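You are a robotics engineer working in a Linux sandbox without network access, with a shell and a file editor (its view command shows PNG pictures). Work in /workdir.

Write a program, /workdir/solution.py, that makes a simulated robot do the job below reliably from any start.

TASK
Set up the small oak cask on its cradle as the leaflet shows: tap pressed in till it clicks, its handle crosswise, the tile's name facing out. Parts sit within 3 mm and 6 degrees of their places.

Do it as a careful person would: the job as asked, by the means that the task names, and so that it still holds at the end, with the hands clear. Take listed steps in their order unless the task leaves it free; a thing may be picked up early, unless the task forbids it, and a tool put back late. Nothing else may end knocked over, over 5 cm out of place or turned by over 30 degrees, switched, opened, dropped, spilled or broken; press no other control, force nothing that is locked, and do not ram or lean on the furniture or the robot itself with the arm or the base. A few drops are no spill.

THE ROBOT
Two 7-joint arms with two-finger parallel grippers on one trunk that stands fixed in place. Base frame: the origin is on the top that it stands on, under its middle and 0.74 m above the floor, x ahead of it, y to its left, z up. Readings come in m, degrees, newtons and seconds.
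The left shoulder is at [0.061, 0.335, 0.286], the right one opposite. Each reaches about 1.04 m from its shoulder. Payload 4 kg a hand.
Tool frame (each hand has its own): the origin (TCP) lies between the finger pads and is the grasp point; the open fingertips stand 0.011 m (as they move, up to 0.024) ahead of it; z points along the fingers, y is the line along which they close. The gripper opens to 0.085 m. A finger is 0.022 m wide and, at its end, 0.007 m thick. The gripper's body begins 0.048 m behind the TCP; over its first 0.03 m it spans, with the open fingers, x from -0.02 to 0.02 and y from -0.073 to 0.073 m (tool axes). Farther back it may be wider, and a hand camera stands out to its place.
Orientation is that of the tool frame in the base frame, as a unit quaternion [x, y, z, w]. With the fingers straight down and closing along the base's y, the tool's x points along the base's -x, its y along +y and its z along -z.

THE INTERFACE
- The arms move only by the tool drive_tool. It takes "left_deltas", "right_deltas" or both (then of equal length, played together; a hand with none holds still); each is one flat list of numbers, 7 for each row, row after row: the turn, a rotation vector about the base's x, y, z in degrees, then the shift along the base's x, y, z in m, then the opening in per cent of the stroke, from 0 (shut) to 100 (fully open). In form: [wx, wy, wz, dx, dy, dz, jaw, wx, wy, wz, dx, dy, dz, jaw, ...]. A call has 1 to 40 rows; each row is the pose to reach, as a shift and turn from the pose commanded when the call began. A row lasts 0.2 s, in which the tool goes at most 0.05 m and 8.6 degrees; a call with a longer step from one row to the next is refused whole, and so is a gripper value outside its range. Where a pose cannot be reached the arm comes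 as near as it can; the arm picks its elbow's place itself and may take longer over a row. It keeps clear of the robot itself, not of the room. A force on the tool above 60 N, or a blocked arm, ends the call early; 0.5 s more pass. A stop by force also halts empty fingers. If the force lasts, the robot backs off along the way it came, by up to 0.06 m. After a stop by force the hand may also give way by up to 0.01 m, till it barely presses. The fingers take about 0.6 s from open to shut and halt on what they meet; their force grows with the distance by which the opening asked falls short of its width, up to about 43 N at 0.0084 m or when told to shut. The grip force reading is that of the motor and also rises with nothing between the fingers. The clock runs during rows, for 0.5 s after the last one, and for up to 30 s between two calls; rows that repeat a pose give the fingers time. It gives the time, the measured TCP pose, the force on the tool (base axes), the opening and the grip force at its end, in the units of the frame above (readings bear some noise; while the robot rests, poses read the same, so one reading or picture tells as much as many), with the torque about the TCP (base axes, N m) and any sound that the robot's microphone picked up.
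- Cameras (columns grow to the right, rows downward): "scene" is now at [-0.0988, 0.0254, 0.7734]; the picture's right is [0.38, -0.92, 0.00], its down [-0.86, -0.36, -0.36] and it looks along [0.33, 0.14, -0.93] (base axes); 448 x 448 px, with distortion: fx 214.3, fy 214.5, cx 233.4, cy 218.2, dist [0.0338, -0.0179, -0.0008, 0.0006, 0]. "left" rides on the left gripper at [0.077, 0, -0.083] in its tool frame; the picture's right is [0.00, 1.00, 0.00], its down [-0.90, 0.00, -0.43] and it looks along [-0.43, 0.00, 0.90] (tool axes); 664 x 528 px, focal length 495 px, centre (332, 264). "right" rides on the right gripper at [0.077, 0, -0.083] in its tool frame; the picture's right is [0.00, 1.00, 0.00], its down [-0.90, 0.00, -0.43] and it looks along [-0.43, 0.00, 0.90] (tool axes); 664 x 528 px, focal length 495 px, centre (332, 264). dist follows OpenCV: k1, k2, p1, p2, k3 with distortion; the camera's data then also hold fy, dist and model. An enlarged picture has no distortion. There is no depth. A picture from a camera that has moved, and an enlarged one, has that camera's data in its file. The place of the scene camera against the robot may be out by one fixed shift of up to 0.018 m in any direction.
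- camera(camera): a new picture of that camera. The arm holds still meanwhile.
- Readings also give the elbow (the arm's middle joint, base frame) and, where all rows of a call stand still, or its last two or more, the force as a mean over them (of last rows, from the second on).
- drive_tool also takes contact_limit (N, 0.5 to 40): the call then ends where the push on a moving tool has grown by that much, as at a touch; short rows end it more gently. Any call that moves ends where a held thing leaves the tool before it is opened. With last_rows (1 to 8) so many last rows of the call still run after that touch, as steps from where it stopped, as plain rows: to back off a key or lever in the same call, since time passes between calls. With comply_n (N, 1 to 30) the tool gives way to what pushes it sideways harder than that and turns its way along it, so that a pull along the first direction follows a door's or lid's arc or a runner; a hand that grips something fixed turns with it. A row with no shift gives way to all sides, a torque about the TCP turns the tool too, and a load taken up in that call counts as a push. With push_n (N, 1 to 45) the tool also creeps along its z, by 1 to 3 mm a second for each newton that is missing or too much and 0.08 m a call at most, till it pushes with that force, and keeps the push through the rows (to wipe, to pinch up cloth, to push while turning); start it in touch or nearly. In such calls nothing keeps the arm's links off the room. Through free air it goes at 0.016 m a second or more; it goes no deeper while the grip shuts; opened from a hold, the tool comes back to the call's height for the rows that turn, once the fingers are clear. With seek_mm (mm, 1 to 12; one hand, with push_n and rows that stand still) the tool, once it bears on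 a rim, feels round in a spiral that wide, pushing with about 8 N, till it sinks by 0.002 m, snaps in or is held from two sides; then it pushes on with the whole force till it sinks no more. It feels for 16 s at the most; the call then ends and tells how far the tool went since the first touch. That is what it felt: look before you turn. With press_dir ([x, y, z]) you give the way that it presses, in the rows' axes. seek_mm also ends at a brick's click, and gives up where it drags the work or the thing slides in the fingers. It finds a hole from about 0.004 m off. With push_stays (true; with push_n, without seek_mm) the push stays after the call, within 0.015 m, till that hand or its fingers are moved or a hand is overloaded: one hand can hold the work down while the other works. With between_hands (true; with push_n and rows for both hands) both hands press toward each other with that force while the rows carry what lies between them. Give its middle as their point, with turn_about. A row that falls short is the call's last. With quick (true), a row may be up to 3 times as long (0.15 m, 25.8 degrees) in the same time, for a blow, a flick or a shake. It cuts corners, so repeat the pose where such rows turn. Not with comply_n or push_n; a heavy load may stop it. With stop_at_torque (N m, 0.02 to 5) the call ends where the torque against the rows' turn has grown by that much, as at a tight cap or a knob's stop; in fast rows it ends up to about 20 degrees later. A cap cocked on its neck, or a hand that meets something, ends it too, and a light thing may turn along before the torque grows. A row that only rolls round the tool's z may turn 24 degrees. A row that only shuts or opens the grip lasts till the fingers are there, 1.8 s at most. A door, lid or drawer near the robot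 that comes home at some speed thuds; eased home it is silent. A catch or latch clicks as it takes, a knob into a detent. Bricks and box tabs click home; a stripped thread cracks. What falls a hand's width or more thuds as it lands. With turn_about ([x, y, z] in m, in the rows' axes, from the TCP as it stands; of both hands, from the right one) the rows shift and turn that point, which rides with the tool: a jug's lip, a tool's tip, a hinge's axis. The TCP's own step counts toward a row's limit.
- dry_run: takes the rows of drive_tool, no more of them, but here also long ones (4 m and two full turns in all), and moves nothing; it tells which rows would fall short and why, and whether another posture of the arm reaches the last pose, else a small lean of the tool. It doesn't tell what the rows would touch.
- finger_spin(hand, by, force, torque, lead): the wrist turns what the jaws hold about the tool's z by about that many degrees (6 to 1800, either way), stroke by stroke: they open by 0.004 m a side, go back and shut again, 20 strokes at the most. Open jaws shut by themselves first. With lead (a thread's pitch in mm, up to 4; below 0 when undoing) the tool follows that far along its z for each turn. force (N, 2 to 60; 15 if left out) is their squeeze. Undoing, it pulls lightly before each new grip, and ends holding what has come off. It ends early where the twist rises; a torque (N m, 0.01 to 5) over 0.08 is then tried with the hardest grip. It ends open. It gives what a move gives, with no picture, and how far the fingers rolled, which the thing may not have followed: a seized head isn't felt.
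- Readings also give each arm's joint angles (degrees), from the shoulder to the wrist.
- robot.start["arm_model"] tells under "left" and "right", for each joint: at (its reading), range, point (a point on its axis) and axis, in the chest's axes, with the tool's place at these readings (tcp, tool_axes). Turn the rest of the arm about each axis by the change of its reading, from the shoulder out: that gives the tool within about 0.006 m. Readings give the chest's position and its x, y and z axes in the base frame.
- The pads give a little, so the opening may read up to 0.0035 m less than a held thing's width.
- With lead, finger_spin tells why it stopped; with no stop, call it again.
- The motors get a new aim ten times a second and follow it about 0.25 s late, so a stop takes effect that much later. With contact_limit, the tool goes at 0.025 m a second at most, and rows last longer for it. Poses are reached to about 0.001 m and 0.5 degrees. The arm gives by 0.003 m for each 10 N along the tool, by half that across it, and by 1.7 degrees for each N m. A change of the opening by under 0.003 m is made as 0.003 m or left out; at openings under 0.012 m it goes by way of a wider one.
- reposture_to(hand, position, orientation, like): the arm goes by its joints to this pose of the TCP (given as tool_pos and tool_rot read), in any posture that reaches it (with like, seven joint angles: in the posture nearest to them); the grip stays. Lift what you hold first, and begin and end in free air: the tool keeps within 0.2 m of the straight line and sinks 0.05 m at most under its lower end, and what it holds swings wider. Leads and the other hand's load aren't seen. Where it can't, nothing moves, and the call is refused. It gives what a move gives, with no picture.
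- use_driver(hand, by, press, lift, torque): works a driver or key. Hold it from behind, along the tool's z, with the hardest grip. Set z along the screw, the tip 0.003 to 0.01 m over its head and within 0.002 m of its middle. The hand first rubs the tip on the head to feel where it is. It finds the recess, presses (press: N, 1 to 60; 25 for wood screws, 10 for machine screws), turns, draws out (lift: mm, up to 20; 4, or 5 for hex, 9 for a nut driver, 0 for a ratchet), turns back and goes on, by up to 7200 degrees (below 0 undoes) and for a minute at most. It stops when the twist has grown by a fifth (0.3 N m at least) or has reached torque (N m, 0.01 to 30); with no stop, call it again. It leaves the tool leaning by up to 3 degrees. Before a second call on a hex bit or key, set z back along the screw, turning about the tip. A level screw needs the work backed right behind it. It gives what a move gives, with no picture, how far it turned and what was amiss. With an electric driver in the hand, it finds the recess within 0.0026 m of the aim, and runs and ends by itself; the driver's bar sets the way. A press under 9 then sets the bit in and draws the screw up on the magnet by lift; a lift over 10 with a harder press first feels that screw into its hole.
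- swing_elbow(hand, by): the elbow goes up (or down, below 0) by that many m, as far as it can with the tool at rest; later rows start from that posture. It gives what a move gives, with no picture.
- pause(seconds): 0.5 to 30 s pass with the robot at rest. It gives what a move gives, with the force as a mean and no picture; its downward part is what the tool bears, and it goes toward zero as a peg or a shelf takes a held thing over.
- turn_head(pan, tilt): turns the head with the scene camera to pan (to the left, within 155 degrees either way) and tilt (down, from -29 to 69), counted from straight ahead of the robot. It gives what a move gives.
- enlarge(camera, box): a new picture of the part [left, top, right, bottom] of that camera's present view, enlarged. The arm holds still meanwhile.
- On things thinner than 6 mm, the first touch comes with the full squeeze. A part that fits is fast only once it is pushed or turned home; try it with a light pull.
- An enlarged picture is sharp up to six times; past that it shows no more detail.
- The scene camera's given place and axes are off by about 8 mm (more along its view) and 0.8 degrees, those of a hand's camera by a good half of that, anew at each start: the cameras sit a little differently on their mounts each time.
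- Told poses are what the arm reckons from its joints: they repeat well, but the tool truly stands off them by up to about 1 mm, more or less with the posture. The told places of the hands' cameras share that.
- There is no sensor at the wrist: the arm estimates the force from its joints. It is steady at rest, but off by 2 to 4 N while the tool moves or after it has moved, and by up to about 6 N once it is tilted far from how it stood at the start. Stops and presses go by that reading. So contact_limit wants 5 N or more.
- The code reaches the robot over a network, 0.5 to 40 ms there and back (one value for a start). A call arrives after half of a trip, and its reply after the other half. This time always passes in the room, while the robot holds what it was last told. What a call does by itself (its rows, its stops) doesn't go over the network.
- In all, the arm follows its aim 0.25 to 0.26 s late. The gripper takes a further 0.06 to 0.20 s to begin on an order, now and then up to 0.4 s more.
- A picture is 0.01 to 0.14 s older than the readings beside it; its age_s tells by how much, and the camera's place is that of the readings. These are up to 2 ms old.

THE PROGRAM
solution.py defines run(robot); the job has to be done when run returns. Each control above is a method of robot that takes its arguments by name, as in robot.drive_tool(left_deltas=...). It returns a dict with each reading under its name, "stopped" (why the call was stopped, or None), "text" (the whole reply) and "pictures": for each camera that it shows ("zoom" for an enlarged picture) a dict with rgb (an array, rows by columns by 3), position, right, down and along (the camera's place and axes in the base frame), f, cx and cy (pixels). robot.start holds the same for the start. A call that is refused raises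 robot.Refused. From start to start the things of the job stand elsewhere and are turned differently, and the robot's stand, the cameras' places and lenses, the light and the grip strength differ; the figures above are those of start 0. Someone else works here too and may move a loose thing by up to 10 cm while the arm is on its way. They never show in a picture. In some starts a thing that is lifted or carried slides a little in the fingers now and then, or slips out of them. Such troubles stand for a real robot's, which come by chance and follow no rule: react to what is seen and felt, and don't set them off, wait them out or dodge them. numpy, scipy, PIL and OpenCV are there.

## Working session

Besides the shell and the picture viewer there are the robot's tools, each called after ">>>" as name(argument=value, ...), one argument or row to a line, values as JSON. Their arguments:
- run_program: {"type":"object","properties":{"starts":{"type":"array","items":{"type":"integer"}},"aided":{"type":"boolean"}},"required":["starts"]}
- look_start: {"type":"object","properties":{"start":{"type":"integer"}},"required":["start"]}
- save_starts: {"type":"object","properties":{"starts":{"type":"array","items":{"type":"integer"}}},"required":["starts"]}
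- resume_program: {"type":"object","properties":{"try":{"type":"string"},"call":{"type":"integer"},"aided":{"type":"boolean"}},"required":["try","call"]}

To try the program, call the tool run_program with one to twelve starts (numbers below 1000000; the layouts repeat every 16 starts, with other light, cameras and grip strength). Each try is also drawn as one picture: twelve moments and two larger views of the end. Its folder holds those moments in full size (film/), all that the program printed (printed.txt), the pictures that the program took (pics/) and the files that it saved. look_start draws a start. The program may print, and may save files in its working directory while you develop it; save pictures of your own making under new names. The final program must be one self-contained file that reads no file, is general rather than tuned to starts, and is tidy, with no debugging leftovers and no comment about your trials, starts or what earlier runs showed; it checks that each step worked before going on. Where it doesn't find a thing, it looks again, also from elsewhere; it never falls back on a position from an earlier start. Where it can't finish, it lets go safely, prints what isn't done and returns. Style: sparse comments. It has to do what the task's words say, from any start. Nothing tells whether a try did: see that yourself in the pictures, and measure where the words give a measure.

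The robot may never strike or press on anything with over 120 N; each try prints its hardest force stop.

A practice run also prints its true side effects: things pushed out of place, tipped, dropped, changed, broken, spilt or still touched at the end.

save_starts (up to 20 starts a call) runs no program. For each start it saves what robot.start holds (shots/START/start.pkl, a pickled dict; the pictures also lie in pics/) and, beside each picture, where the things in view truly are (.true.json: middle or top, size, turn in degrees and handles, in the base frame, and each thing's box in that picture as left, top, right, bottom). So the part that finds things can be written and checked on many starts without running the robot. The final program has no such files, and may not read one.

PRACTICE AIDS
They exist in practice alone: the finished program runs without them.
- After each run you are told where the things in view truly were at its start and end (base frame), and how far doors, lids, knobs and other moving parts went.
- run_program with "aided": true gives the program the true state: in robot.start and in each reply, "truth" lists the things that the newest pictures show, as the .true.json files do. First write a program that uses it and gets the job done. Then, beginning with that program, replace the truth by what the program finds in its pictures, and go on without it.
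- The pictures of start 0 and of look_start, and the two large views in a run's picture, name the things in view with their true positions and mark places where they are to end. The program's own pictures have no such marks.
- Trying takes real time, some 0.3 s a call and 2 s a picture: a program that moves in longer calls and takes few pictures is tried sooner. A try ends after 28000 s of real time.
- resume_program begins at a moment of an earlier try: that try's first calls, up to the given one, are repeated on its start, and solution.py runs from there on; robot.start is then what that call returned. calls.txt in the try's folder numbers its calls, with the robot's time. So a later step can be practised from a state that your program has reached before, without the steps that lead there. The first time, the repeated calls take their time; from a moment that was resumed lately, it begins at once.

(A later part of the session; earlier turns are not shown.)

```bash
cd /workdir && cat src/35_find.py src/50_bench.py; cat dev/hook.py
```

```text
# ---------------------------------------------------------------- finding things

HELD = (0.6, 0.3, 1.2, 1, 1.2, 1)
ENDS = (np.eye(4), turn(EZ, 180))


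def grid(*axes):
    return np.stack(np.meshgrid(*axes, indexing='ij'), -1).reshape(-1, len(axes))


def seat_camera(view):
    """Finds the camera's place on its mount from the fingers in the picture."""
    steps = np.arange(-14, 14.1, 0.8) * MM
    shifts = grid(steps, steps, steps)
    view.mount.T = shift(-shifts[view.rate(view.fingers, shifts, 60).argmax()])
    fit([(view, view.fingers)], [view.mount], reaches=(4, 3, 2))


def lock_on(view, body, others):
    """Fits one body from where it is expected, else from the best start nearby; gives its agreement."""
    def settle(T, reaches):
        body.T = T
        fit([(view, body)], [body], others, reaches)
        return agreement(view, body, others), body.T

    expected = body.T
    best = settle(expected, (8, 5, 3))
    if best[0] < 0.8 and len(view.outline(body, others)[0]) > 30:
        body.T = expected
        steps = np.arange(-0.012, 0.012, 0.003 * max(view.seen(body)[2, 3], 0.1))
        shifts = grid(steps, steps, [0])
        starts = [shift(shifts[view.rate(body, shifts).argmax()] @ view.seen(body)[:3, :3])]
        starts += [turn(axis, degrees) for axis in np.eye(3)[body.sigma[3:] > 0.1] for degrees in (-8, 8)]
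        score, T = max((settle(expected @ start, (5, 3, 3)) for start in starts), key=itemgetter(0))
        if score > best[0] + 0.12:
            best = score, T
    body.T = best[1]
    return best[0]


def follow_slide(view, body, others):
    """Fits a held part, which may have slid between the pads, most likely straight down; gives its agreement."""
    expected, down = body.T, -view.tool[2, :3]

    def doubt(shifts, degrees):
        sunk = np.maximum(shifts @ down, 0)
        return 20 * np.linalg.norm(shifts - np.multiply.outer(sunk, down), axis=-1) + 3 * sunk + degrees / 70

    def settle(T):
        body.expect(view.hand, T, HELD)
        fit([(view, body)], [body], others, (4, 3, 2))
        moved, score = body.T @ inv(expected), agreement(view, body, others)
        return score - doubt(moved[:3, 3], apart(moved, np.eye(4))[1]), score, body.T

    shifts, guesses = grid(np.arange(-15, 15, 0.6), [0], np.arange(-5, 22, 0.6)) * MM, []
    for tilt in range(-16, 17, 2):
        body.T = turn(EY, tilt) @ expected
        rating = view.rate(body, shifts @ CAMERA[:3, :3]) - doubt(shifts, abs(tilt)) / 2
        guesses.append((rating.max(), shift(shifts[rating.argmax()]) @ body.T))
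    starts = [expected, *(T for _, T in sorted(guesses, key=itemgetter(0))[-5:])]
    _, score, T = max(map(settle, starts), key=itemgetter(0))
    body.expect(view.hand, T, HELD)
    return score


def follow_sag(view, body, others):
    """Fits a part that hangs from the other hand, and may have swung down about its own x; gives its agreement."""
    expected, results = body.T, []
    for degrees in range(0, -20, -6):
        body.T = body.prior = turn(expected[:3, 0], degrees) @ expected
        results.append((lock_on(view, body, others), body.T))
        if results[-1][0] > 0.75:
            break
    score, body.T = max(results, key=itemgetter(0))
    body.prior = body.T
    return score


def search(view, part, rests, centre, radius, others=()):
    """Looks for a part in one of its rest poses within radius of centre; gives its agreement and pose."""
    steps = np.arange(-radius, radius, 0.005 * view.camera[2, 3] + 0.0005)
    spots = grid(centre[0] + steps, centre[1] + steps, [0])
    middle = (part.shape.low + part.shape.high) / 2
    uv = view.project(spots + carry(rests[0], middle) * EZ)
    tinted = cv2.blur(((view.warmth > part.warmth[0]) & (view.warmth < part.warmth[1])).astype(np.float32), (15, 15))
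    spots = spots[view.inside(uv) & (view.sample(tinted, uv) > 0.2)]
    trial, guesses = Body(part.shape, np.eye(4)), []
    cells = np.floor((spots[:, :2] - centre[:2]) / 0.2 + 0.5)
    for cell in np.unique(cells, axis=0):
        near = spots[(cells == cell).all(1)]
        mean = near.mean(0)
        for rest in rests:
            trial.T = shift(mean - carry(rest, middle) * [1, 1, 0]) @ rest
            rating = view.rate(trial, (near - mean) @ view.camera[:3, :3], 60)
            guesses.append((rating.max(), shift(near[rating.argmax()] - mean) @ trial.T))
    results = []
    for _, T in sorted(guesses, key=itemgetter(0))[-8:]:
        trial.expect(None, T, (5, 5, 2, 1, 1, 5))
        fit([(view, trial)], [trial], others, (8, 5, 3))
        shown = len(view.outline(trial, others)[0]) / max(len(view.outline(trial, whole=True)[0]), 1)
        results.append((agreement(view, trial, others) * min(1, shown / 0.8), trial.T))
    return max(results, key=itemgetter(0), default=(0.0, None))


def find_roll(view, cask):
    """Turns the cask's pose about its axis, and end for end, till its two holes agree with a view into one end."""
    holes = Body(cask_shape(holes_only=True), np.eye(4), parent=cask)

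    def evidence(T):
        holes.T = T
        return (view.rate(holes, np.zeros((1, 3)))[0] - 0.75) * len(view.outline(holes)[0])

    turns = [end @ turn(EY, degrees) for end in ENDS for degrees in range(-180, 180, 3)]
    cask.T = cask.prior = cask.T @ max(turns, key=evidence)


def printed(view, tile):
    """Whether the tile's -y face, which the view has to show, bears the name."""
    face = grid(np.arange(-20, 20, 0.5), [-4.05], np.arange(15, 33, 0.5)) * MM
    dark, light = np.percentile(view.sample(view.soft[..., 1], view.project(carry(tile.place, face))), (5, 80))
    return dark < 0.82 * light


def turned(rest, step, span=360, middle=0):
    return [turn(EZ, middle + yaw) @ rest for yaw in np.arange(-span / 2, span / 2, step)]


def tumbled():
    """The poses in which a cask may come to rest after a fall."""
    rests = []
    for tilt in range(0, 91, 10):
        sine, cosine = np.sin(np.radians(tilt)), np.cos(np.radians(tilt))
        for height in np.arange(max(0.066, 0.08 * sine + 0.056 * cosine), 0.126, 0.014):
            rests += turned(shift(0, 0, height) @ turn(EX, -tilt), 10 / max(cosine, 0.03), 360 if tilt else 180)
    return rests


# ---------------------------------------------------------------- what is on the bench

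STANDING = (3, 3, 0.05, 0.05, 0.05, 2)
CHOCKED = (3, 3, 1, 0.05, 0.05, 2)
SEATED = (0.7, 0.7, 0.4, 1.5, 1.5, 1.5)
LOOSE = (1.5, 1.5, 2, 3, 3, 3)
BLUE, BROWN, ORANGE = (-2, -0.35), (0.12, 1.2), (0.55, 2)
UPRIGHT = np.eye(4)
UNSEEN = shift(0, 0, -1)
SEEN, GLIMPSED = 0.42, 0.3


class Part(Body):
    """A thing of the job: it lies on the bench in one of its rest poses, sits in a seat of its parent, or is held."""

    def __init__(self, name, shape, warmth=None, rests=(), parent=None, seat=UNSEEN):
        super().__init__(shape, seat, SEATED if parent else STANDING, parent)
        self.name, self.warmth, self.rests = name, warmth, rests

    @property
    def held(self):
        return isinstance(self.parent, Hand)

    def sit(self, parent, seat, sigma):
        now = inv(parent.place) @ self.place
        self.expect(parent, seat, sigma)
        self.T = now

    def come_loose(self):
        self.expect(None, self.place, LOOSE)

    def stand(self, T):
        """Takes T, put square on the bench, as its pose."""
        rest = min(self.rests, key=lambda rest: apart(pose(rest[:3, :3]), pose(T[:3, :3]))[1])
        self.expect(None, flat(T[0, 3], T[1, 3], yaw_of(T @ inv(rest))) @ rest, STANDING)


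def fixtures():
    """The camera pole's foot and the arms' columns."""
    s = Shape(20)
    s.lathe([(47, 0), (47, 30), (38, 31), (38, 80)])
    s.box((-100, 78), (-30, 30), (78, 96))
    s.lathe([(30, 96), (22, 400)], at=shift(-0.02, 0, 0))
    for y in (0.33, -0.33):
        s.lathe([(48, 0), (48, 200), (62, 230), (62, 340)], at=shift(0.06, y, 0))
    return Body(s.finish(), np.eye(4))


class Bench:
    """The hands, the parts, and what the cameras have shown of them."""

    def __init__(self, robot):
        self.readings = dict(robot.start, sounds=[])
        self.left = Hand(robot, 'left', self.readings, hover(30, 0, (0.36, 0.64, 0.3)))
        self.right = Hand(robot, 'right', self.readings, hover(30, 0, (0.4, -0.25, 0.3)))
        self.fixtures = fixtures()
        self.cradle = Part('cradle', cradle_shape(), BROWN, turned(UPRIGHT, 5, 90))
        self.cask = Part('cask', cask_shape(), BROWN, turned(shift(0, 0, 0.0743), 8, 176))
        self.cup = Part('cup', cup_shape(), ORANGE, [UPRIGHT])
        self.tile_holder = Part('tile holder', holder_shape(150), BLUE, turned(UPRIGHT, 6, 180, 90))
        self.tap_holder = Part('tap holder', holder_shape(210), BLUE, turned(UPRIGHT, 5, 180, 90))
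        self.tile = Part('tile', tile_shape(), parent=self.tile_holder, seat=shift(-0.03, 0, 0.014))
        self.peg = Part('vent peg', peg_shape(), parent=self.tile_holder, seat=shift(0.045, 0, 0.013))
        self.tap = Part('tap', tap_shape(), parent=self.tap_holder, seat=flat(-0.0345, 0, 180, 0.0365) @ turn(EY, 2))
        self.handle = Part('handle', handle_shape(), parent=self.tap_holder, seat=shift(0.02, 0, 0.01))
        self.bung = Part('bung', bung_shape(), parent=self.tap_holder, seat=shift(0.075, 0, 0.014))
        self.parts = [self.cradle, self.cask, self.cup, self.tile_holder, self.tap_holder,
                      self.tile, self.tap, self.handle, self.bung, self.peg]

    def clearance(self, points, without=(), weights=1):
        """The least distance of these points from the bench and what is on it, up to 0.03 m."""
        room = np.minimum(points[:, 2], 0.03)
        for body in (self.fixtures, *self.parts):
            local = carry(inv(body.place), points)
            near = ((local > body.shape.low - 0.03) & (local < body.shape.high + 0.03)).all(1)
            if body not in without and near.any():
                room[near] = np.minimum(room[near], -body.shape.depth(local[near]) * MM)
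        return (room * weights).min()

    def room_for(self, tool, width, without=()):
        points, weights = hull(width)
        return self.clearance(carry(tool, points), without, weights)

    def room_along(self, way, width, without=()):
        return min(self.room_for(T, width, without) for T in interpolate(way, 0.012, 6))

    def in_sight(self, tool, part):
        """Whether a hand's camera has a free view of the part between its fingers."""
        def hides(body, behind, ahead):
            M = inv(body.place)
            return body.shape.hides((M @ back(tool, behind) @ CAMERA)[:3, 3], carry(M @ tool, [ahead * EZ]))[0]

        return not (hides(self.fixtures, 0, 0.04) or any(hides(body, 0.03, 0.01) for body in self.parts if body is not part))

    def study(self, view, *wanted):
        """Fits these parts, and what they sit on, to a picture; gives each one's agreement with it."""
        parts = list(dict.fromkeys(link for part in wanted for link in part.chain))
        shown = []
        for part in parts:
            before = part.T
            if part is part.chain[0]:
                part.prior = before
            follow = follow_slide if part.parent is view.hand else follow_sag if part.held else lock_on
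            if follow(view, part, self.parts) > 0.4:
                shown.append(part)
            else:
                part.T = before
        fit([(view, part) for part in shown], [*parts, view.slack], self.parts, (3, 2, 2))
        view.hand.bias = inv(view.hand.told) @ view.tool
        return {part: agreement(view, part, self.parts) for part in parts}

    def see(self, hand, *wanted, on=None, least=SEEN):
        """Takes a picture in which these parts have to show about where they are expected, and what they go on."""
        scores = self.study(hand.look(), *filter(None, (on, *wanted)))
        if on and max(scores[link] for link in on.chain) < SEEN:
            raise Missing(on)
        for part in wanted:
            if scores[part] < least:
                raise Missing(part)

    def discover(self, view, part, centre, radius):
        score, T = search(view, part, part.rests, centre, radius)
        if score > 0.68:
            part.stand(T)
        return score > 0.68

    def survey(self, hand, wanted, viewpoints):
        """Finds each wanted part about the middle of its area, and with the same pictures the camera's mount."""
        views, missing = [], dict(wanted)
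        for viewpoint in viewpoints:
            hand.travel([gaze(*viewpoint)])
            views.append(hand.look())
            if len(views) == 1:
                seat_camera(views[0])
            missing = {part: area for part, area in missing.items() if not self.discover(views[-1], part, *area)}
            if not missing and len(views) > 2:
                break
        else:
            raise Trouble(f'found no {" or ".join(part.name for part in missing)}')
        pairs = [(view, part) for view in views for part in wanted]
        fit(pairs, [*wanted, *(view.slack for view in views)], self.parts, (8, 5))
        pairs = [pair for pair in pairs if agreement(*pair, self.parts) > 0.5] + [(view, view.fingers) for view in views]
        fit(pairs, [hand.mount, *wanted, *(view.slack for view in views)], self.parts, (4, 3, 2, 2))
        for part in wanted:
            self.face_round(part, views)

    def face_round(self, holder, views):
        """Turns a holder end for end where the parts in it then agree better with the pictures."""
        def score(T):
            holder.stand(T)
            return sum(agreement(view, part, self.parts) for view in views for part in self.parts if part.parent is holder)

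        holder.stand(max((holder.T, holder.T @ turn(EZ, 180)), key=score))

    def viewpoints(self, hand, target, distance, sides, slants):
        """Those poses looking at target that the arm can take in free air."""
        poses = [gaze(target, distance, side, slant) for slant in slants for side in sides]
        return [T for T in poses if hand.arm.follow([T])[1] > -5 and self.room_for(T, 0.085) > 0.025]


import pickle
np.set_printoptions(precision=2,suppress=True,linewidth=200)
TRUTH={}
_call=Hand.call
_n=[0]
def vec(T):
    v=untwist(T); return np.r_[v[:3]*1e3,np.degrees(v[3:])]
_log=open('log.txt','w')
_print=print
def log(*a):
    _print(*a,file=_log,flush=True)
def print(*a,**k):
    log('PRINT',*a); _print(*a)
def _logged(self,control,**a):
    try: r=_call(self,control,**a)
    except self.robot.Refused as e:
        log('REFUSED',control,self.name,e); raise
    for t in r.get('truth') or []: TRUTH[t['name']]=t
    _n[0]+=1
    if control in('camera','enlarge'):
        p=dict(next(iter(r['pictures'].values()))); p.update(hand=self.name,width=self.width,told=self.told,truth=dict(TRUTH),joints=self.read('joint angles'))
        p['rgb']=cv2.imencode('.png',p['rgb'])[1]
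        pickle.dump(p,open(f'p{_n[0]:03d}.pkl','wb'))
    else:
        extra=[l for l in r['text'].split('\n') if not l.startswith(('time','left_','right_','chest','head pan','left joints','right joints','stopped'))]
        both=len([k for k in a if 'deltas' in k])>1
        log(f'  {_n[0]}',control[:5],self.name[0],np.round(self.told[:3,3]*1e3,1),*([np.round(np.array(r['right_tool_pos'])*1e3,1)] if both else []),'F',r['left_ft_force'],r['right_ft_force'],'w',round(self.width*1e3,1),'g',r.get(self.name+'_finger_force'),'J',np.round(self.read('joint angles')).astype(int),('STOP '+r['stopped'][:150]) if r['stopped'] else '',('UNLIKE '+str(np.round(a['like']))) if 'like' in a and np.abs(self.read('joint angles')-a['like'])[3:].max()>25 else '',' | '.join(extra)[:300])
    return r
Hand.call=_logged
def _state(j):
    return {p.name:dict(T=p.T,prior=p.prior,sigma=p.sigma,parent=p.parent and p.parent.name) for p in j.parts}
_study=Bench.study
def _seen(self,v,*w):
    old={p:p.place for p in self.parts}; before=_state(self); bias=v.hand.bias
    s=_study(self,v,*w)
    log(f'{_n[0]} see',v.hand.name[0],'slack',vec(v.slack.T))
    for p,a in s.items():
        log(f'      {p.name} {a:.2f} moved',vec(inv(old[p])@p.place),('inhand '+str(vec(p.T)[:3])) if isinstance(p.parent,Hand) else ('seat '+str(vec(inv(p.prior)@p.T))) if p.parent else '')
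    im=v.rgb[...,::-1].copy()
    for b in s:
        P,uv,n,_=v.outline(b,self.parts)
        if len(uv)==0: continue
        off,cl=v.edges_near(uv,n,3)
        for q,o,c in zip(uv,off,cl):
            cv2.circle(im,tuple(np.round(q*16).astype(int)),14,(0,255,0) if abs(o)<0.7 and c>0.1 else (0,255,255) if abs(o)<1.3 and c>.1 else (0,0,255),-1,cv2.LINE_AA,4)
    cv2.imwrite(f'v{_n[0]:03d}.jpg',im)
    pickle.dump(dict(mount=v.hand.mount.T,slack=v.slack.T,before=before,after=_state(self),wanted=[p.name for p in w],told={h.name:(h.told,h.bias) for h in (self.left,self.right)}),open(f's{_n[0]:03d}.pkl','wb'))
    return s
Bench.study=_seen
def _wrap(name):
    f=getattr(Job,name)
    def g(self,*a,**k):
        what=a[0] if a else None
        tag=getattr(getattr(what,'part',what),'name','') if not isinstance(what,Hand) else ''
        log('==',name,tag,_n[0])
        if name in('fit_part','seat_cask','centre_cask','set_in','recover'): checkpoint(self,f'{_n[0]:03d}')
        try: r=f(self,*a,**k)
        except Trouble as e:
            log('!! TROUBLE in',name,e); raise
        if name=='plan':
            h=what.grip.hold; log('   plan: side',yaw_of(r[1]).round(),yaw_of(r[5]).round(),'lean',angle(h[:3,2],-EZ).round(),'roll',np.degrees(np.arcsin(h[2,1])).round())
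        if name=='plan_cask': log('   slew',a[0].name,r and round(np.degrees(np.arcsin(-r[0][0,2]))),'rest',np.round(a[1][:3,3]*1e3),'slope',round(slope(a[1])),'yaw',round(yaw_of(a[1])))
        return r
    setattr(Job,name,g)
for _name in ('plan','plan_cask','take','set_in','press_home','fit_part','take_cask','seat_cask','hold_down','centre_cask','inspect','find_again','recover','read_tile','carry_cask','roll_cask','check_all','put_back','straighten','tell_ends'):
    if hasattr(Job,_name): _wrap(_name)

def checkpoint(j,tag):
    st=dict(n=_n[0],readings={k:v for k,v in j.readings.items() if k not in('pictures',)},parts=_state(j),held=j.held_down,
      extra={p.name:(f.source,f.clicks,f.force) for p,f in j.fittings.items()},fittings={p.name:(f.seat,f.grip and vars(f.grip)) for p,f in j.fittings.items()},
      hands={h.name:dict(mount=h.mount.T,bias=h.bias,tare=h.tare,jaw=h.jaw) for h in (j.left,j.right)})
    pickle.dump(st,open(f'c{tag}.pkl','wb'))
def restore(robot,path=None):
    if path is None:
        import glob
        def near(f):
            r=pickle.load(open(f,'rb'))['readings']
            return sum(np.abs(np.subtract(r[k],robot.start[k])).sum() for k in ('left_joint angles','right_joint angles'))+abs(r['time']-robot.start['time'])/10
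        path=min(sorted(glob.glob('/workdir/runs/0[2-9]*/c[0-9]*.pkl')),key=near); print('restoring',path[14:],round(near(path),1))
    st=pickle.load(open(path,'rb'))
    class R:
        def __getattr__(s,k): return getattr(robot,k)
    r=R(); r.start={**st['readings'],**robot.start}
    j=Job(r); _n[0]=st['n']; by={p.name:p for p in (*j.parts,j.left,j.right)}; j.held_down=st['held']
    for p in j.parts:
        d=st['parts'][p.name]
        for k in('T','prior','sigma'): setattr(p,k,d[k])
        p.parent=d['parent'] and by[d['parent']]
    for p,f in j.fittings.items():
        f.seat,g=st['fittings'][p.name]; f.grip=g and Grip(**g)
        if 'extra' in st: f.source,f.clicks,f.force=st['extra'][p.name]
    for h in (j.left,j.right):
        d=st['hands'][h.name]; h.mount.T=d['mount']; h.bias=d['bias']; h.tare=d['tare']; h.jaw=d['jaw']
        if h.name+'_aim' in st['readings']: j.readings[h.name+'_aim']=st['readings'][h.name+'_aim']
    return j
```

```bash
cd /workdir && grep -n "TROUBLE\|PRINT\|STOP\|==\|slew\|REFUSED" runs/059_start200/log.txt | cut -c1-260; echo; grep -n "TROUBLE\|PRINT\|STOP\|==\|slew\|REFUSED" runs/060_start2/log.txt | cut -c1-260
```

```text
1:PRINT restoring 058_start200/c072.pkl 0.0
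2:== recover  72
5:== find_again cask 74
16:== tell_ends  78
21:== seat_cask  81
22:== plan_cask  81
23:   slew right None rest [  6. 102.  81.] slope -24 yaw -104
24:== plan_cask  81
25:   slew left -20 rest [  6. 102.  81.] slope 24 yaw 76
26:== take_cask  81
39:== carry_cask  90
40:  91 drive l [ 65.9  80.3 190.1] F [1.7, 0.1, -3.6] [-2.0, -1.1, 2.3] w 0.0 g 40.8 J [ 23  76 -70  97   8  91  17] STOP stopped in row 9 (left hand): the held thing left the tool; the commanded pose is now the measured one  
43:!! TROUBLE in carry_cask the left hand was stopped on its way
44:!! TROUBLE in seat_cask the left hand was stopped on its way
45:PRINT Trying again: the left hand was stopped on its way.
46:== recover  93
49:== find_again cask 95
61:== tell_ends  100
66:== seat_cask  103
67:== plan_cask  103
68:   slew right None rest [13. 99. 83.] slope -28 yaw -110
69:== plan_cask  103
70:   slew left -15 rest [13. 99. 83.] slope 28 yaw 70
71:== take_cask  103
84:== carry_cask  112
108:== roll_cask  126
109:== plan_cask  126
110:   slew right 30 rest [236.  69. 119.] slope 0 yaw 0
111:== take_cask  126
133:== roll_cask  139
134:== plan_cask  139
135:   slew right 30 rest [236.  69. 119.] slope 0 yaw 0
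136:== take_cask  139
159:== roll_cask  153
160:== plan_cask  153
161:   slew right 30 rest [234.  68. 119.] slope 1 yaw 0
162:== take_cask  153
185:== inspect cask 167

1:PRINT restoring 035_start2/c065.pkl 0.0
2:== recover  65
5:== find_again cask 67
16:== tell_ends  71
21:== seat_cask  74
22:== plan_cask  74
23:   slew right 10 rest [229. 180.  94.] slope 43 yaw 70
24:== take_cask  74
38:== carry_cask  84
58:== roll_cask  94
59:== plan_cask  94
60:   slew right 30 rest [345. 167. 118.] slope 1 yaw 0
61:== take_cask  94
84:!! TROUBLE in seat_cask the cask does not sit right
85:PRINT Trying again: the cask does not sit right.
86:== recover  108
90:== find_again cask 111
102:== seat_cask  115
110:!! TROUBLE in seat_cask the cask does not sit right
111:PRINT Trying again: the cask does not sit right.
112:== recover  117
114:== find_again cask 118
126:== seat_cask  122
127:== plan_cask  122
128:   slew right 30 rest [346. 165. 119.] slope 2 yaw 0
129:== take_cask  122
143:== carry_cask  132
163:== inspect cask 142
```

>>> run_program(
  starts=[204,205,206,207,208,209,210,211,212,213,214,215],
)

```text
start 204: the program ran to its end; ended at 433 s after 217 calls; force stops 0; side effects: none; picture: runs/063_start204/film.png
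truly, at the start (base frame, m): cask cradle middle [0.306, 0.152, 0.042], turned 90.0 degrees; name tile middle [0.206, -0.163, 0.034], turned 115.0 degrees; drip cup middle [0.38, -0.083, 0.015], turned 124.0 degrees; small oak cask middle [0.124, 0.184, 0.074], turned 177.0 degrees; tap handle middle [0.273, 0.486, 0.032], turned 59.0 degrees; cask bung middle [0.301, 0.533, 0.031], turned 59.0 degrees; vent peg middle [0.175, -0.095, 0.033], turned 115.0 degrees; wooden tap middle [0.231, 0.415, 0.028], turned 149.0 degrees; tap holder middle [0.263, 0.469, 0.012], turned 59.0 degrees; tile holder middle [0.193, -0.136, 0.012], turned 115.0 degrees
truly, at the end (base frame, m): cask cradle middle [0.306, 0.153, 0.042], turned 90.0 degrees; name tile middle [0.373, 0.12, 0.034], turned 90.0 degrees; drip cup middle [0.285, 0.237, 0.027], turned 123.0 degrees; small oak cask middle [0.285, 0.12, 0.118], turned 180.0 degrees; tap handle middle [0.285, 0.236, 0.108], turned 90.0 degrees; cask bung middle [0.285, 0.12, 0.181], turned 60.0 degrees; vent peg middle [0.286, 0.12, 0.199], turned 120.0 degrees; wooden tap middle [0.285, 0.209, 0.084], turned 180.0 degrees; tap holder middle [0.263, 0.469, 0.012], turned 59.0 degrees; tile holder middle [0.193, -0.136, 0.012], turned 115.0 degrees
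The cask is set up.

start 205: the program ran to its end; ended at 434 s after 230 calls; force stops 0; side effects: none; picture: runs/063_start205/film.png
truly, at the start (base frame, m): cask cradle middle [0.306, 0.152, 0.042], turned 90.0 degrees; name tile middle [0.121, -0.105, 0.034], turned 67.0 degrees; drip cup middle [0.377, -0.095, 0.015], turned 102.0 degrees; small oak cask middle [0.072, 0.163, 0.074], turned -176.0 degrees; tap handle middle [0.283, 0.439, 0.032], turned 95.0 degrees; cask bung middle [0.278, 0.494, 0.031], turned 95.0 degrees; vent peg middle [0.15, -0.036, 0.033], turned 67.0 degrees; wooden tap middle [0.29, 0.357, 0.028], turned -175.0 degrees; tap holder middle [0.285, 0.419, 0.012], turned 95.0 degrees; tile holder middle [0.132, -0.078, 0.012], turned 67.0 degrees
truly, at the end (base frame, m): cask cradle middle [0.306, 0.153, 0.042], turned 90.0 degrees; name tile middle [0.373, 0.12, 0.034], turned 90.0 degrees; drip cup middle [0.285, 0.236, 0.027], turned 102.0 degrees; small oak cask middle [0.285, 0.121, 0.118], turned 180.0 degrees; tap handle middle [0.285, 0.237, 0.108], turned 90.0 degrees; cask bung middle [0.285, 0.121, 0.181], turned 90.0 degrees; vent peg middle [0.285, 0.12, 0.199], turned 59.0 degrees; wooden tap middle [0.285, 0.21, 0.084], turned 180.0 degrees; tap holder middle [0.285, 0.419, 0.012], turned 95.0 degrees; tile holder middle [0.132, -0.078, 0.012], turned 67.0 degrees
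Trying again: the tile does not sit right.
The cask is set up.

start 206: the program ran to its end; ended at 463 s after 229 calls; force stops 0; side effects: none; picture: runs/063_start206/film.png
truly, at the start (base frame, m): cask cradle middle [0.306, 0.152, 0.042], turned 90.0 degrees; drip cup middle [0.347, -0.029, 0.015], turned 117.0 degrees; small oak cask middle [0.121, 0.162, 0.074], turned 162.0 degrees; tap handle middle [0.235, 0.466, 0.032], turned 111.0 degrees; cask bung middle [0.216, 0.517, 0.031], turned 111.0 degrees; vent peg middle [0.114, -0.052, 0.033], turned 84.0 degrees; wooden tap middle [0.265, 0.388, 0.028], turned -159.0 degrees; tap holder middle [0.242, 0.447, 0.012], turned 111.0 degrees; tile holder middle [0.109, -0.096, 0.012], turned 84.0 degrees; cask chock middle [0.121, 0.162, 0.02], turned 72.0 degrees
truly, at the end (base frame, m): cask cradle middle [0.306, 0.153, 0.042], turned 90.0 degrees; name tile middle [0.373, 0.121, 0.034], turned 91.0 degrees; drip cup middle [0.285, 0.237, 0.027], turned 117.0 degrees; small oak cask middle [0.285, 0.12, 0.118], turned -180.0 degrees; tap handle middle [0.285, 0.236, 0.107], turned 89.0 degrees; cask bung middle [0.286, 0.12, 0.181], turned 120.0 degrees; vent peg middle [0.286, 0.121, 0.199], turned 90.0 degrees; wooden tap middle [0.285, 0.209, 0.084], turned 180.0 degrees; tap holder middle [0.244, 0.447, 0.012], turned 109.0 degrees; tile holder middle [0.109, -0.096, 0.012], turned 84.0 degrees
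The cask is set up.

start 207: the program ran to its end; ended at 428 s after 218 calls; force stops 0; side effects: none; picture: runs/063_start207/film.png
truly, at the start (base frame, m): cask cradle middle [0.306, 0.253, 0.042], turned 90.0 degrees; name tile middle [0.132, -0.07, 0.034], turned 95.0 degrees; drip cup middle [0.225, 0.01, 0.015], turned 67.0 degrees; small oak cask middle [0.11, 0.17, 0.074], turned 158.0 degrees; tap handle middle [0.32, 0.534, 0.032], turned 70.0 degrees; cask bung middle [0.338, 0.586, 0.031], turned 70.0 degrees; vent peg middle [0.125, 0.005, 0.033], turned 95.0 degrees; tap holder middle [0.313, 0.516, 0.012], turned 70.0 degrees; tile holder middle [0.129, -0.04, 0.012], turned 95.0 degrees; cask chock middle [0.11, 0.17, 0.02], turned 68.0 degrees
truly, at the end (base frame, m): cask cradle middle [0.306, 0.253, 0.042], turned 90.0 degrees; name tile middle [0.373, 0.221, 0.034], turned 90.0 degrees; drip cup middle [0.285, 0.337, 0.027], turned 68.0 degrees; small oak cask middle [0.285, 0.22, 0.118], turned 180.0 degrees; tap handle middle [0.284, 0.336, 0.108], turned 90.0 degrees; cask bung middle [0.285, 0.221, 0.181], turned 59.0 degrees; vent peg middle [0.285, 0.221, 0.199], turned 90.0 degrees; wooden tap middle [0.285, 0.309, 0.084], turned 180.0 degrees; tap holder middle [0.312, 0.515, 0.012], turned 71.0 degrees; tile holder middle [0.129, -0.04, 0.012], turned 95.0 degrees
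The cask is set up.

start 208: the program ran to its end; ended at 369 s after 172 calls; force stops 0; side effects: none; picture: runs/063_start208/film.png
truly, at the start (base frame, m): cask cradle middle [0.256, 0.153, 0.042], turned 90.0 degrees; name tile middle [0.155, -0.102, 0.034], turned 103.0 degrees; drip cup middle [0.268, -0.156, 0.015], turned 95.0 degrees; small oak cask middle [0.086, 0.16, 0.074], turned 174.0 degrees; tap handle middle [0.243, 0.448, 0.032], turned 107.0 degrees; cask bung middle [0.226, 0.5, 0.031], turned 107.0 degrees; wooden tap middle [0.268, 0.369, 0.028], turned -163.0 degrees; tile holder middle [0.148, -0.072, 0.012], turned 103.0 degrees; tap holder middle [0.249, 0.429, 0.012], turned 107.0 degrees; cask chock middle [0.086, 0.16, 0.02], turned 84.0 degrees
truly, at the end (base frame, m): cask cradle middle [0.256, 0.153, 0.042], turned 90.0 degrees; name tile middle [0.323, 0.12, 0.034], turned 90.0 degrees; drip cup middle [0.235, 0.236, 0.027], turned 95.0 degrees; small oak cask middle [0.235, 0.118, 0.118], turned 180.0 degrees; tap handle middle [0.243, 0.448, 0.032], turned 107.0 degrees; cask bung middle [0.226, 0.5, 0.031], turned 107.0 degrees; wooden tap middle [0.268, 0.369, 0.028], turned -163.0 degrees; tap holder middle [0.249, 0.429, 0.012], turned 107.0 degrees; tile holder middle [0.148, -0.072, 0.012], turned 103.0 degrees
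Trying again: the cask does not sit right.
Trying again: the cask does not sit right.
Trying again: the cask does not sit right.
Trying again: the cask does not sit right.
Gave up, since the cask does not sit right. Not done: the cask, the tap, the handle, centring the cask, the bung, the vent peg, the last check.

start 209: the program ran to its end; ended at 439 s after 225 calls; force stops 0; side effects: none; picture: runs/063_start209/film.png
truly, at the start (base frame, m): cask cradle middle [0.356, 0.202, 0.042], turned 90.0 degrees; name tile middle [0.147, -0.108, 0.034], turned 58.0 degrees; drip cup middle [0.377, -0.094, 0.015], turned 62.0 degrees; small oak cask middle [0.159, 0.125, 0.074], turned -167.0 degrees; tap handle middle [0.324, 0.578, 0.032], turned 110.0 degrees; vent peg middle [0.187, -0.045, 0.033], turned 58.0 degrees; wooden tap middle [0.352, 0.5, 0.028], turned -160.0 degrees; tap holder middle [0.33, 0.559, 0.012], turned 110.0 degrees; tile holder middle [0.163, -0.083, 0.012], turned 58.0 degrees; cask chock middle [0.159, 0.125, 0.02], turned 103.0 degrees
truly, at the end (base frame, m): cask cradle middle [0.356, 0.203, 0.042], turned 90.0 degrees; name tile middle [0.424, 0.171, 0.034], turned 91.0 degrees; drip cup middle [0.335, 0.286, 0.027], turned 60.0 degrees; small oak cask middle [0.336, 0.17, 0.118], turned -180.0 degrees; tap handle middle [0.334, 0.286, 0.108], turned 89.0 degrees; cask bung middle [0.336, 0.17, 0.181], turned 120.0 degrees; vent peg middle [0.336, 0.17, 0.199], turned 92.0 degrees; wooden tap middle [0.336, 0.258, 0.084], turned -180.0 degrees; tap holder middle [0.33, 0.559, 0.012], turned 110.0 degrees; tile holder middle [0.163, -0.083, 0.012], turned 58.0 degrees
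Trying again: the cup is not where it was expected.
The cask is set up.

start 210: the program ran to its end; ended at 429 s after 217 calls; force stops 0; side effects: none; picture: runs/063_start210/film.png
truly, at the start (base frame, m): cask cradle middle [0.356, 0.202, 0.042], turned 90.0 degrees; name tile middle [0.161, -0.066, 0.034], turned 127.0 degrees; drip cup middle [0.385, 0.01, 0.015], turned 82.0 degrees; small oak cask middle [0.132, 0.156, 0.074], turned -147.0 degrees; tap handle middle [0.267, 0.537, 0.032], turned 111.0 degrees; cask bung middle [0.247, 0.588, 0.031], turned 111.0 degrees; wooden tap middle [0.297, 0.46, 0.028], turned -159.0 degrees; tap holder middle [0.274, 0.518, 0.012], turned 111.0 degrees; tile holder middle [0.142, -0.042, 0.012], turned 127.0 degrees; cask chock middle [0.132, 0.156, 0.02], turned 123.0 degrees
truly, at the end (base frame, m): cask cradle middle [0.356, 0.202, 0.042], turned 90.0 degrees; name tile middle [0.423, 0.17, 0.034], turned 90.0 degrees; drip cup middle [0.335, 0.287, 0.027], turned 83.0 degrees; small oak cask middle [0.335, 0.171, 0.118], turned 180.0 degrees; tap handle middle [0.335, 0.287, 0.108], turned 89.0 degrees; cask bung middle [0.335, 0.171, 0.181], turned 120.0 degrees; vent peg middle [0.335, 0.171, 0.199], turned 120.0 degrees; wooden tap middle [0.335, 0.259, 0.084], turned 180.0 degrees; tap holder middle [0.274, 0.518, 0.012], turned 111.0 degrees; tile holder middle [0.142, -0.042, 0.012], turned 127.0 degrees
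The cask is set up.

start 211: the program ran to its end; ended at 456 s after 229 calls; force stops 0; side effects: none; picture: runs/063_start211/film.png
truly, at the start (base frame, m): cask cradle middle [0.356, 0.202, 0.042], turned 90.0 degrees; name tile middle [0.201, -0.064, 0.034], turned 73.0 degrees; drip cup middle [0.34, -0.105, 0.015], turned 111.0 degrees; small oak cask middle [0.164, 0.154, 0.074], turned -173.0 degrees; tap handle middle [0.196, 0.491, 0.032], turned 96.0 degrees; cask bung middle [0.19, 0.546, 0.031], turned 96.0 degrees; vent peg middle [0.223, 0.008, 0.033], turned 73.0 degrees; wooden tap middle [0.204, 0.409, 0.028], turned -174.0 degrees; tile holder middle [0.21, -0.035, 0.012], turned 73.0 degrees; cask chock middle [0.164, 0.154, 0.02], turned 97.0 degrees; tap holder middle [0.198, 0.472, 0.012], turned 96.0 degrees
truly, at the end (base frame, m): cask cradle middle [0.356, 0.202, 0.042], turned 90.0 degrees; name tile middle [0.422, 0.17, 0.034], turned 90.0 degrees; drip cup middle [0.335, 0.286, 0.027], turned 108.0 degrees; small oak cask middle [0.334, 0.17, 0.118], turned 180.0 degrees; tap handle middle [0.335, 0.286, 0.108], turned 89.0 degrees; cask bung middle [0.335, 0.17, 0.181], turned 90.0 degrees; vent peg middle [0.335, 0.17, 0.199], turned 60.0 degrees; wooden tap middle [0.335, 0.258, 0.084], turned 180.0 degrees; tap holder middle [0.198, 0.471, 0.012], turned 96.0 degrees; tile holder middle [0.21, -0.035, 0.012], turned 73.0 degrees
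Trying again: the cup is not where it was expected.
The cask is set up.

start 212: the program ran to its end; ended at 496 s after 247 calls; force stops 0; side effects: none; picture: runs/063_start212/film.png
truly, at the start (base frame, m): cask cradle middle [0.306, 0.203, 0.042], turned 90.0 degrees; name tile middle [0.15, -0.124, 0.034], turned 76.0 degrees; drip cup middle [0.272, -0.001, 0.015], turned 127.0 degrees; small oak cask middle [0.094, 0.163, 0.074], turned -166.0 degrees; tap handle middle [0.283, 0.478, 0.032], turned 107.0 degrees; cask bung middle [0.267, 0.531, 0.031], turned 107.0 degrees; vent peg middle [0.168, -0.052, 0.033], turned 76.0 degrees; wooden tap middle [0.307, 0.399, 0.028], turned -163.0 degrees; tile holder middle [0.157, -0.095, 0.012], turned 76.0 degrees; cask chock middle [0.094, 0.163, 0.02], turned 104.0 degrees; tap holder middle [0.289, 0.459, 0.012], turned 107.0 degrees; porch pitcher middle [-0.145, 0.737, 0.075], turned 140.0 degrees
truly, at the end (base frame, m): cask cradle middle [0.306, 0.202, 0.042], turned 90.0 degrees; name tile middle [0.373, 0.17, 0.034], turned 90.0 degrees; drip cup middle [0.285, 0.286, 0.027], turned 130.0 degrees; small oak cask middle [0.285, 0.168, 0.118], turned 180.0 degrees; tap handle middle [0.284, 0.284, 0.107], turned 90.0 degrees; cask bung middle [0.284, 0.17, 0.181], turned 122.0 degrees; vent peg middle [0.284, 0.17, 0.199], turned 90.0 degrees; wooden tap middle [0.285, 0.257, 0.083], turned 180.0 degrees; tap holder middle [0.289, 0.459, 0.012], turned 107.0 degrees; tile holder middle [0.157, -0.095, 0.012], turned 76.0 degrees
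Trying again: the bung is not where it was expected.
Trying again: the bung is not where it was expected.
Trying again: the bung is not where it was expected.
Trying again: the bung is not where it was expected.
The cask is set up.

start 213: the program ran to its end; ended at 530 s after 242 calls; force stops 0; side effects: none; picture: runs/063_start213/film.png
truly, at the start (base frame, m): cask cradle middle [0.306, 0.153, 0.042], turned 90.0 degrees; name tile middle [0.198, -0.108, 0.034], turned 101.0 degrees; drip cup middle [0.315, -0.133, 0.015], turned 68.0 degrees; small oak cask middle [0.111, 0.157, 0.074], turned 177.0 degrees; tap handle middle [0.253, 0.436, 0.032], turned 119.0 degrees; cask bung middle [0.226, 0.484, 0.031], turned 119.0 degrees; vent peg middle [0.184, -0.035, 0.033], turned 101.0 degrees; wooden tap middle [0.292, 0.364, 0.028], turned -151.0 degrees; tile holder middle [0.192, -0.079, 0.012], turned 101.0 degrees; tap holder middle [0.262, 0.418, 0.012], turned 119.0 degrees; cask chock middle [0.111, 0.157, 0.02], turned 87.0 degrees
truly, at the end (base frame, m): cask cradle middle [0.306, 0.152, 0.042], turned 90.0 degrees; name tile middle [0.373, 0.119, 0.034], turned 89.0 degrees; drip cup middle [0.285, 0.236, 0.027], turned 69.0 degrees; small oak cask middle [0.285, 0.121, 0.118], turned 180.0 degrees; tap handle middle [0.285, 0.237, 0.109], turned 89.0 degrees; cask bung middle [0.285, 0.12, 0.181], turned 119.0 degrees; vent peg middle [0.285, 0.12, 0.199], turned 90.0 degrees; wooden tap middle [0.285, 0.209, 0.084], turned 180.0 degrees; tap holder middle [0.262, 0.417, 0.012], turned 119.0 degrees; tile holder middle [0.192, -0.079, 0.012], turned 101.0 degrees
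Trying again: the right hand was stopped on its way.
The cask is set up.

start 214: the program ran to its end; ended at 438 s after 220 calls; force stops 0; side effects: none; picture: runs/063_start214/film.png
truly, at the start (base frame, m): cask cradle middle [0.306, 0.153, 0.042], turned 90.0 degrees; name tile middle [0.142, -0.14, 0.034], turned 114.0 degrees; drip cup middle [0.332, -0.048, 0.015], turned 128.0 degrees; small oak cask middle [0.095, 0.15, 0.074], turned -175.0 degrees; tap handle middle [0.257, 0.454, 0.032], turned 61.0 degrees; cask bung middle [0.283, 0.502, 0.031], turned 61.0 degrees; vent peg middle [0.111, -0.072, 0.033], turned 114.0 degrees; wooden tap middle [0.217, 0.382, 0.028], turned 151.0 degrees; tile holder middle [0.13, -0.113, 0.012], turned 114.0 degrees; tap holder middle [0.247, 0.437, 0.012], turned 61.0 degrees
truly, at the end (base frame, m): cask cradle middle [0.305, 0.153, 0.042], turned 90.0 degrees; name tile middle [0.373, 0.12, 0.034], turned 90.0 degrees; drip cup middle [0.285, 0.237, 0.027], turned 133.0 degrees; small oak cask middle [0.284, 0.121, 0.118], turned 180.0 degrees; tap handle middle [0.284, 0.237, 0.108], turned 90.0 degrees; cask bung middle [0.284, 0.121, 0.181], turned 60.0 degrees; vent peg middle [0.284, 0.122, 0.199], turned 120.0 degrees; wooden tap middle [0.284, 0.209, 0.084], turned 180.0 degrees; tap holder middle [0.247, 0.437, 0.012], turned 61.0 degrees; tile holder middle [0.13, -0.113, 0.012], turned 115.0 degrees
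The cask is set up.

start 215: the program ran to its end; ended at 443 s after 219 calls; force stops 0; side effects: none; picture: runs/063_start215/film.png
truly, at the start (base frame, m): cask cradle middle [0.256, 0.203, 0.042], turned 90.0 degrees; name tile middle [0.167, -0.083, 0.034], turned 89.0 degrees; drip cup middle [0.304, -0.044, 0.015], turned 69.0 degrees; small oak cask middle [0.053, 0.16, 0.074], turned -159.0 degrees; tap handle middle [0.198, 0.466, 0.032], turned 127.0 degrees; cask bung middle [0.165, 0.51, 0.031], turned 127.0 degrees; vent peg middle [0.169, -0.008, 0.033], turned 89.0 degrees; wooden tap middle [0.248, 0.401, 0.028], turned -143.0 degrees; tap holder middle [0.21, 0.45, 0.012], turned 127.0 degrees; tile holder middle [0.168, -0.053, 0.012], turned 89.0 degrees
truly, at the end (base frame, m): cask cradle middle [0.256, 0.202, 0.042], turned 90.0 degrees; name tile middle [0.323, 0.171, 0.034], turned 90.0 degrees; drip cup middle [0.236, 0.287, 0.027], turned 73.0 degrees; small oak cask middle [0.235, 0.171, 0.118], turned -180.0 degrees; tap handle middle [0.234, 0.287, 0.108], turned 91.0 degrees; cask bung middle [0.236, 0.171, 0.181], turned 120.0 degrees; vent peg middle [0.236, 0.171, 0.199], turned 90.0 degrees; wooden tap middle [0.235, 0.26, 0.084], turned -180.0 degrees; tap holder middle [0.211, 0.45, 0.012], turned 128.0 degrees; tile holder middle [0.168, -0.053, 0.012], turned 89.0 degrees
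The cask is set up.
```

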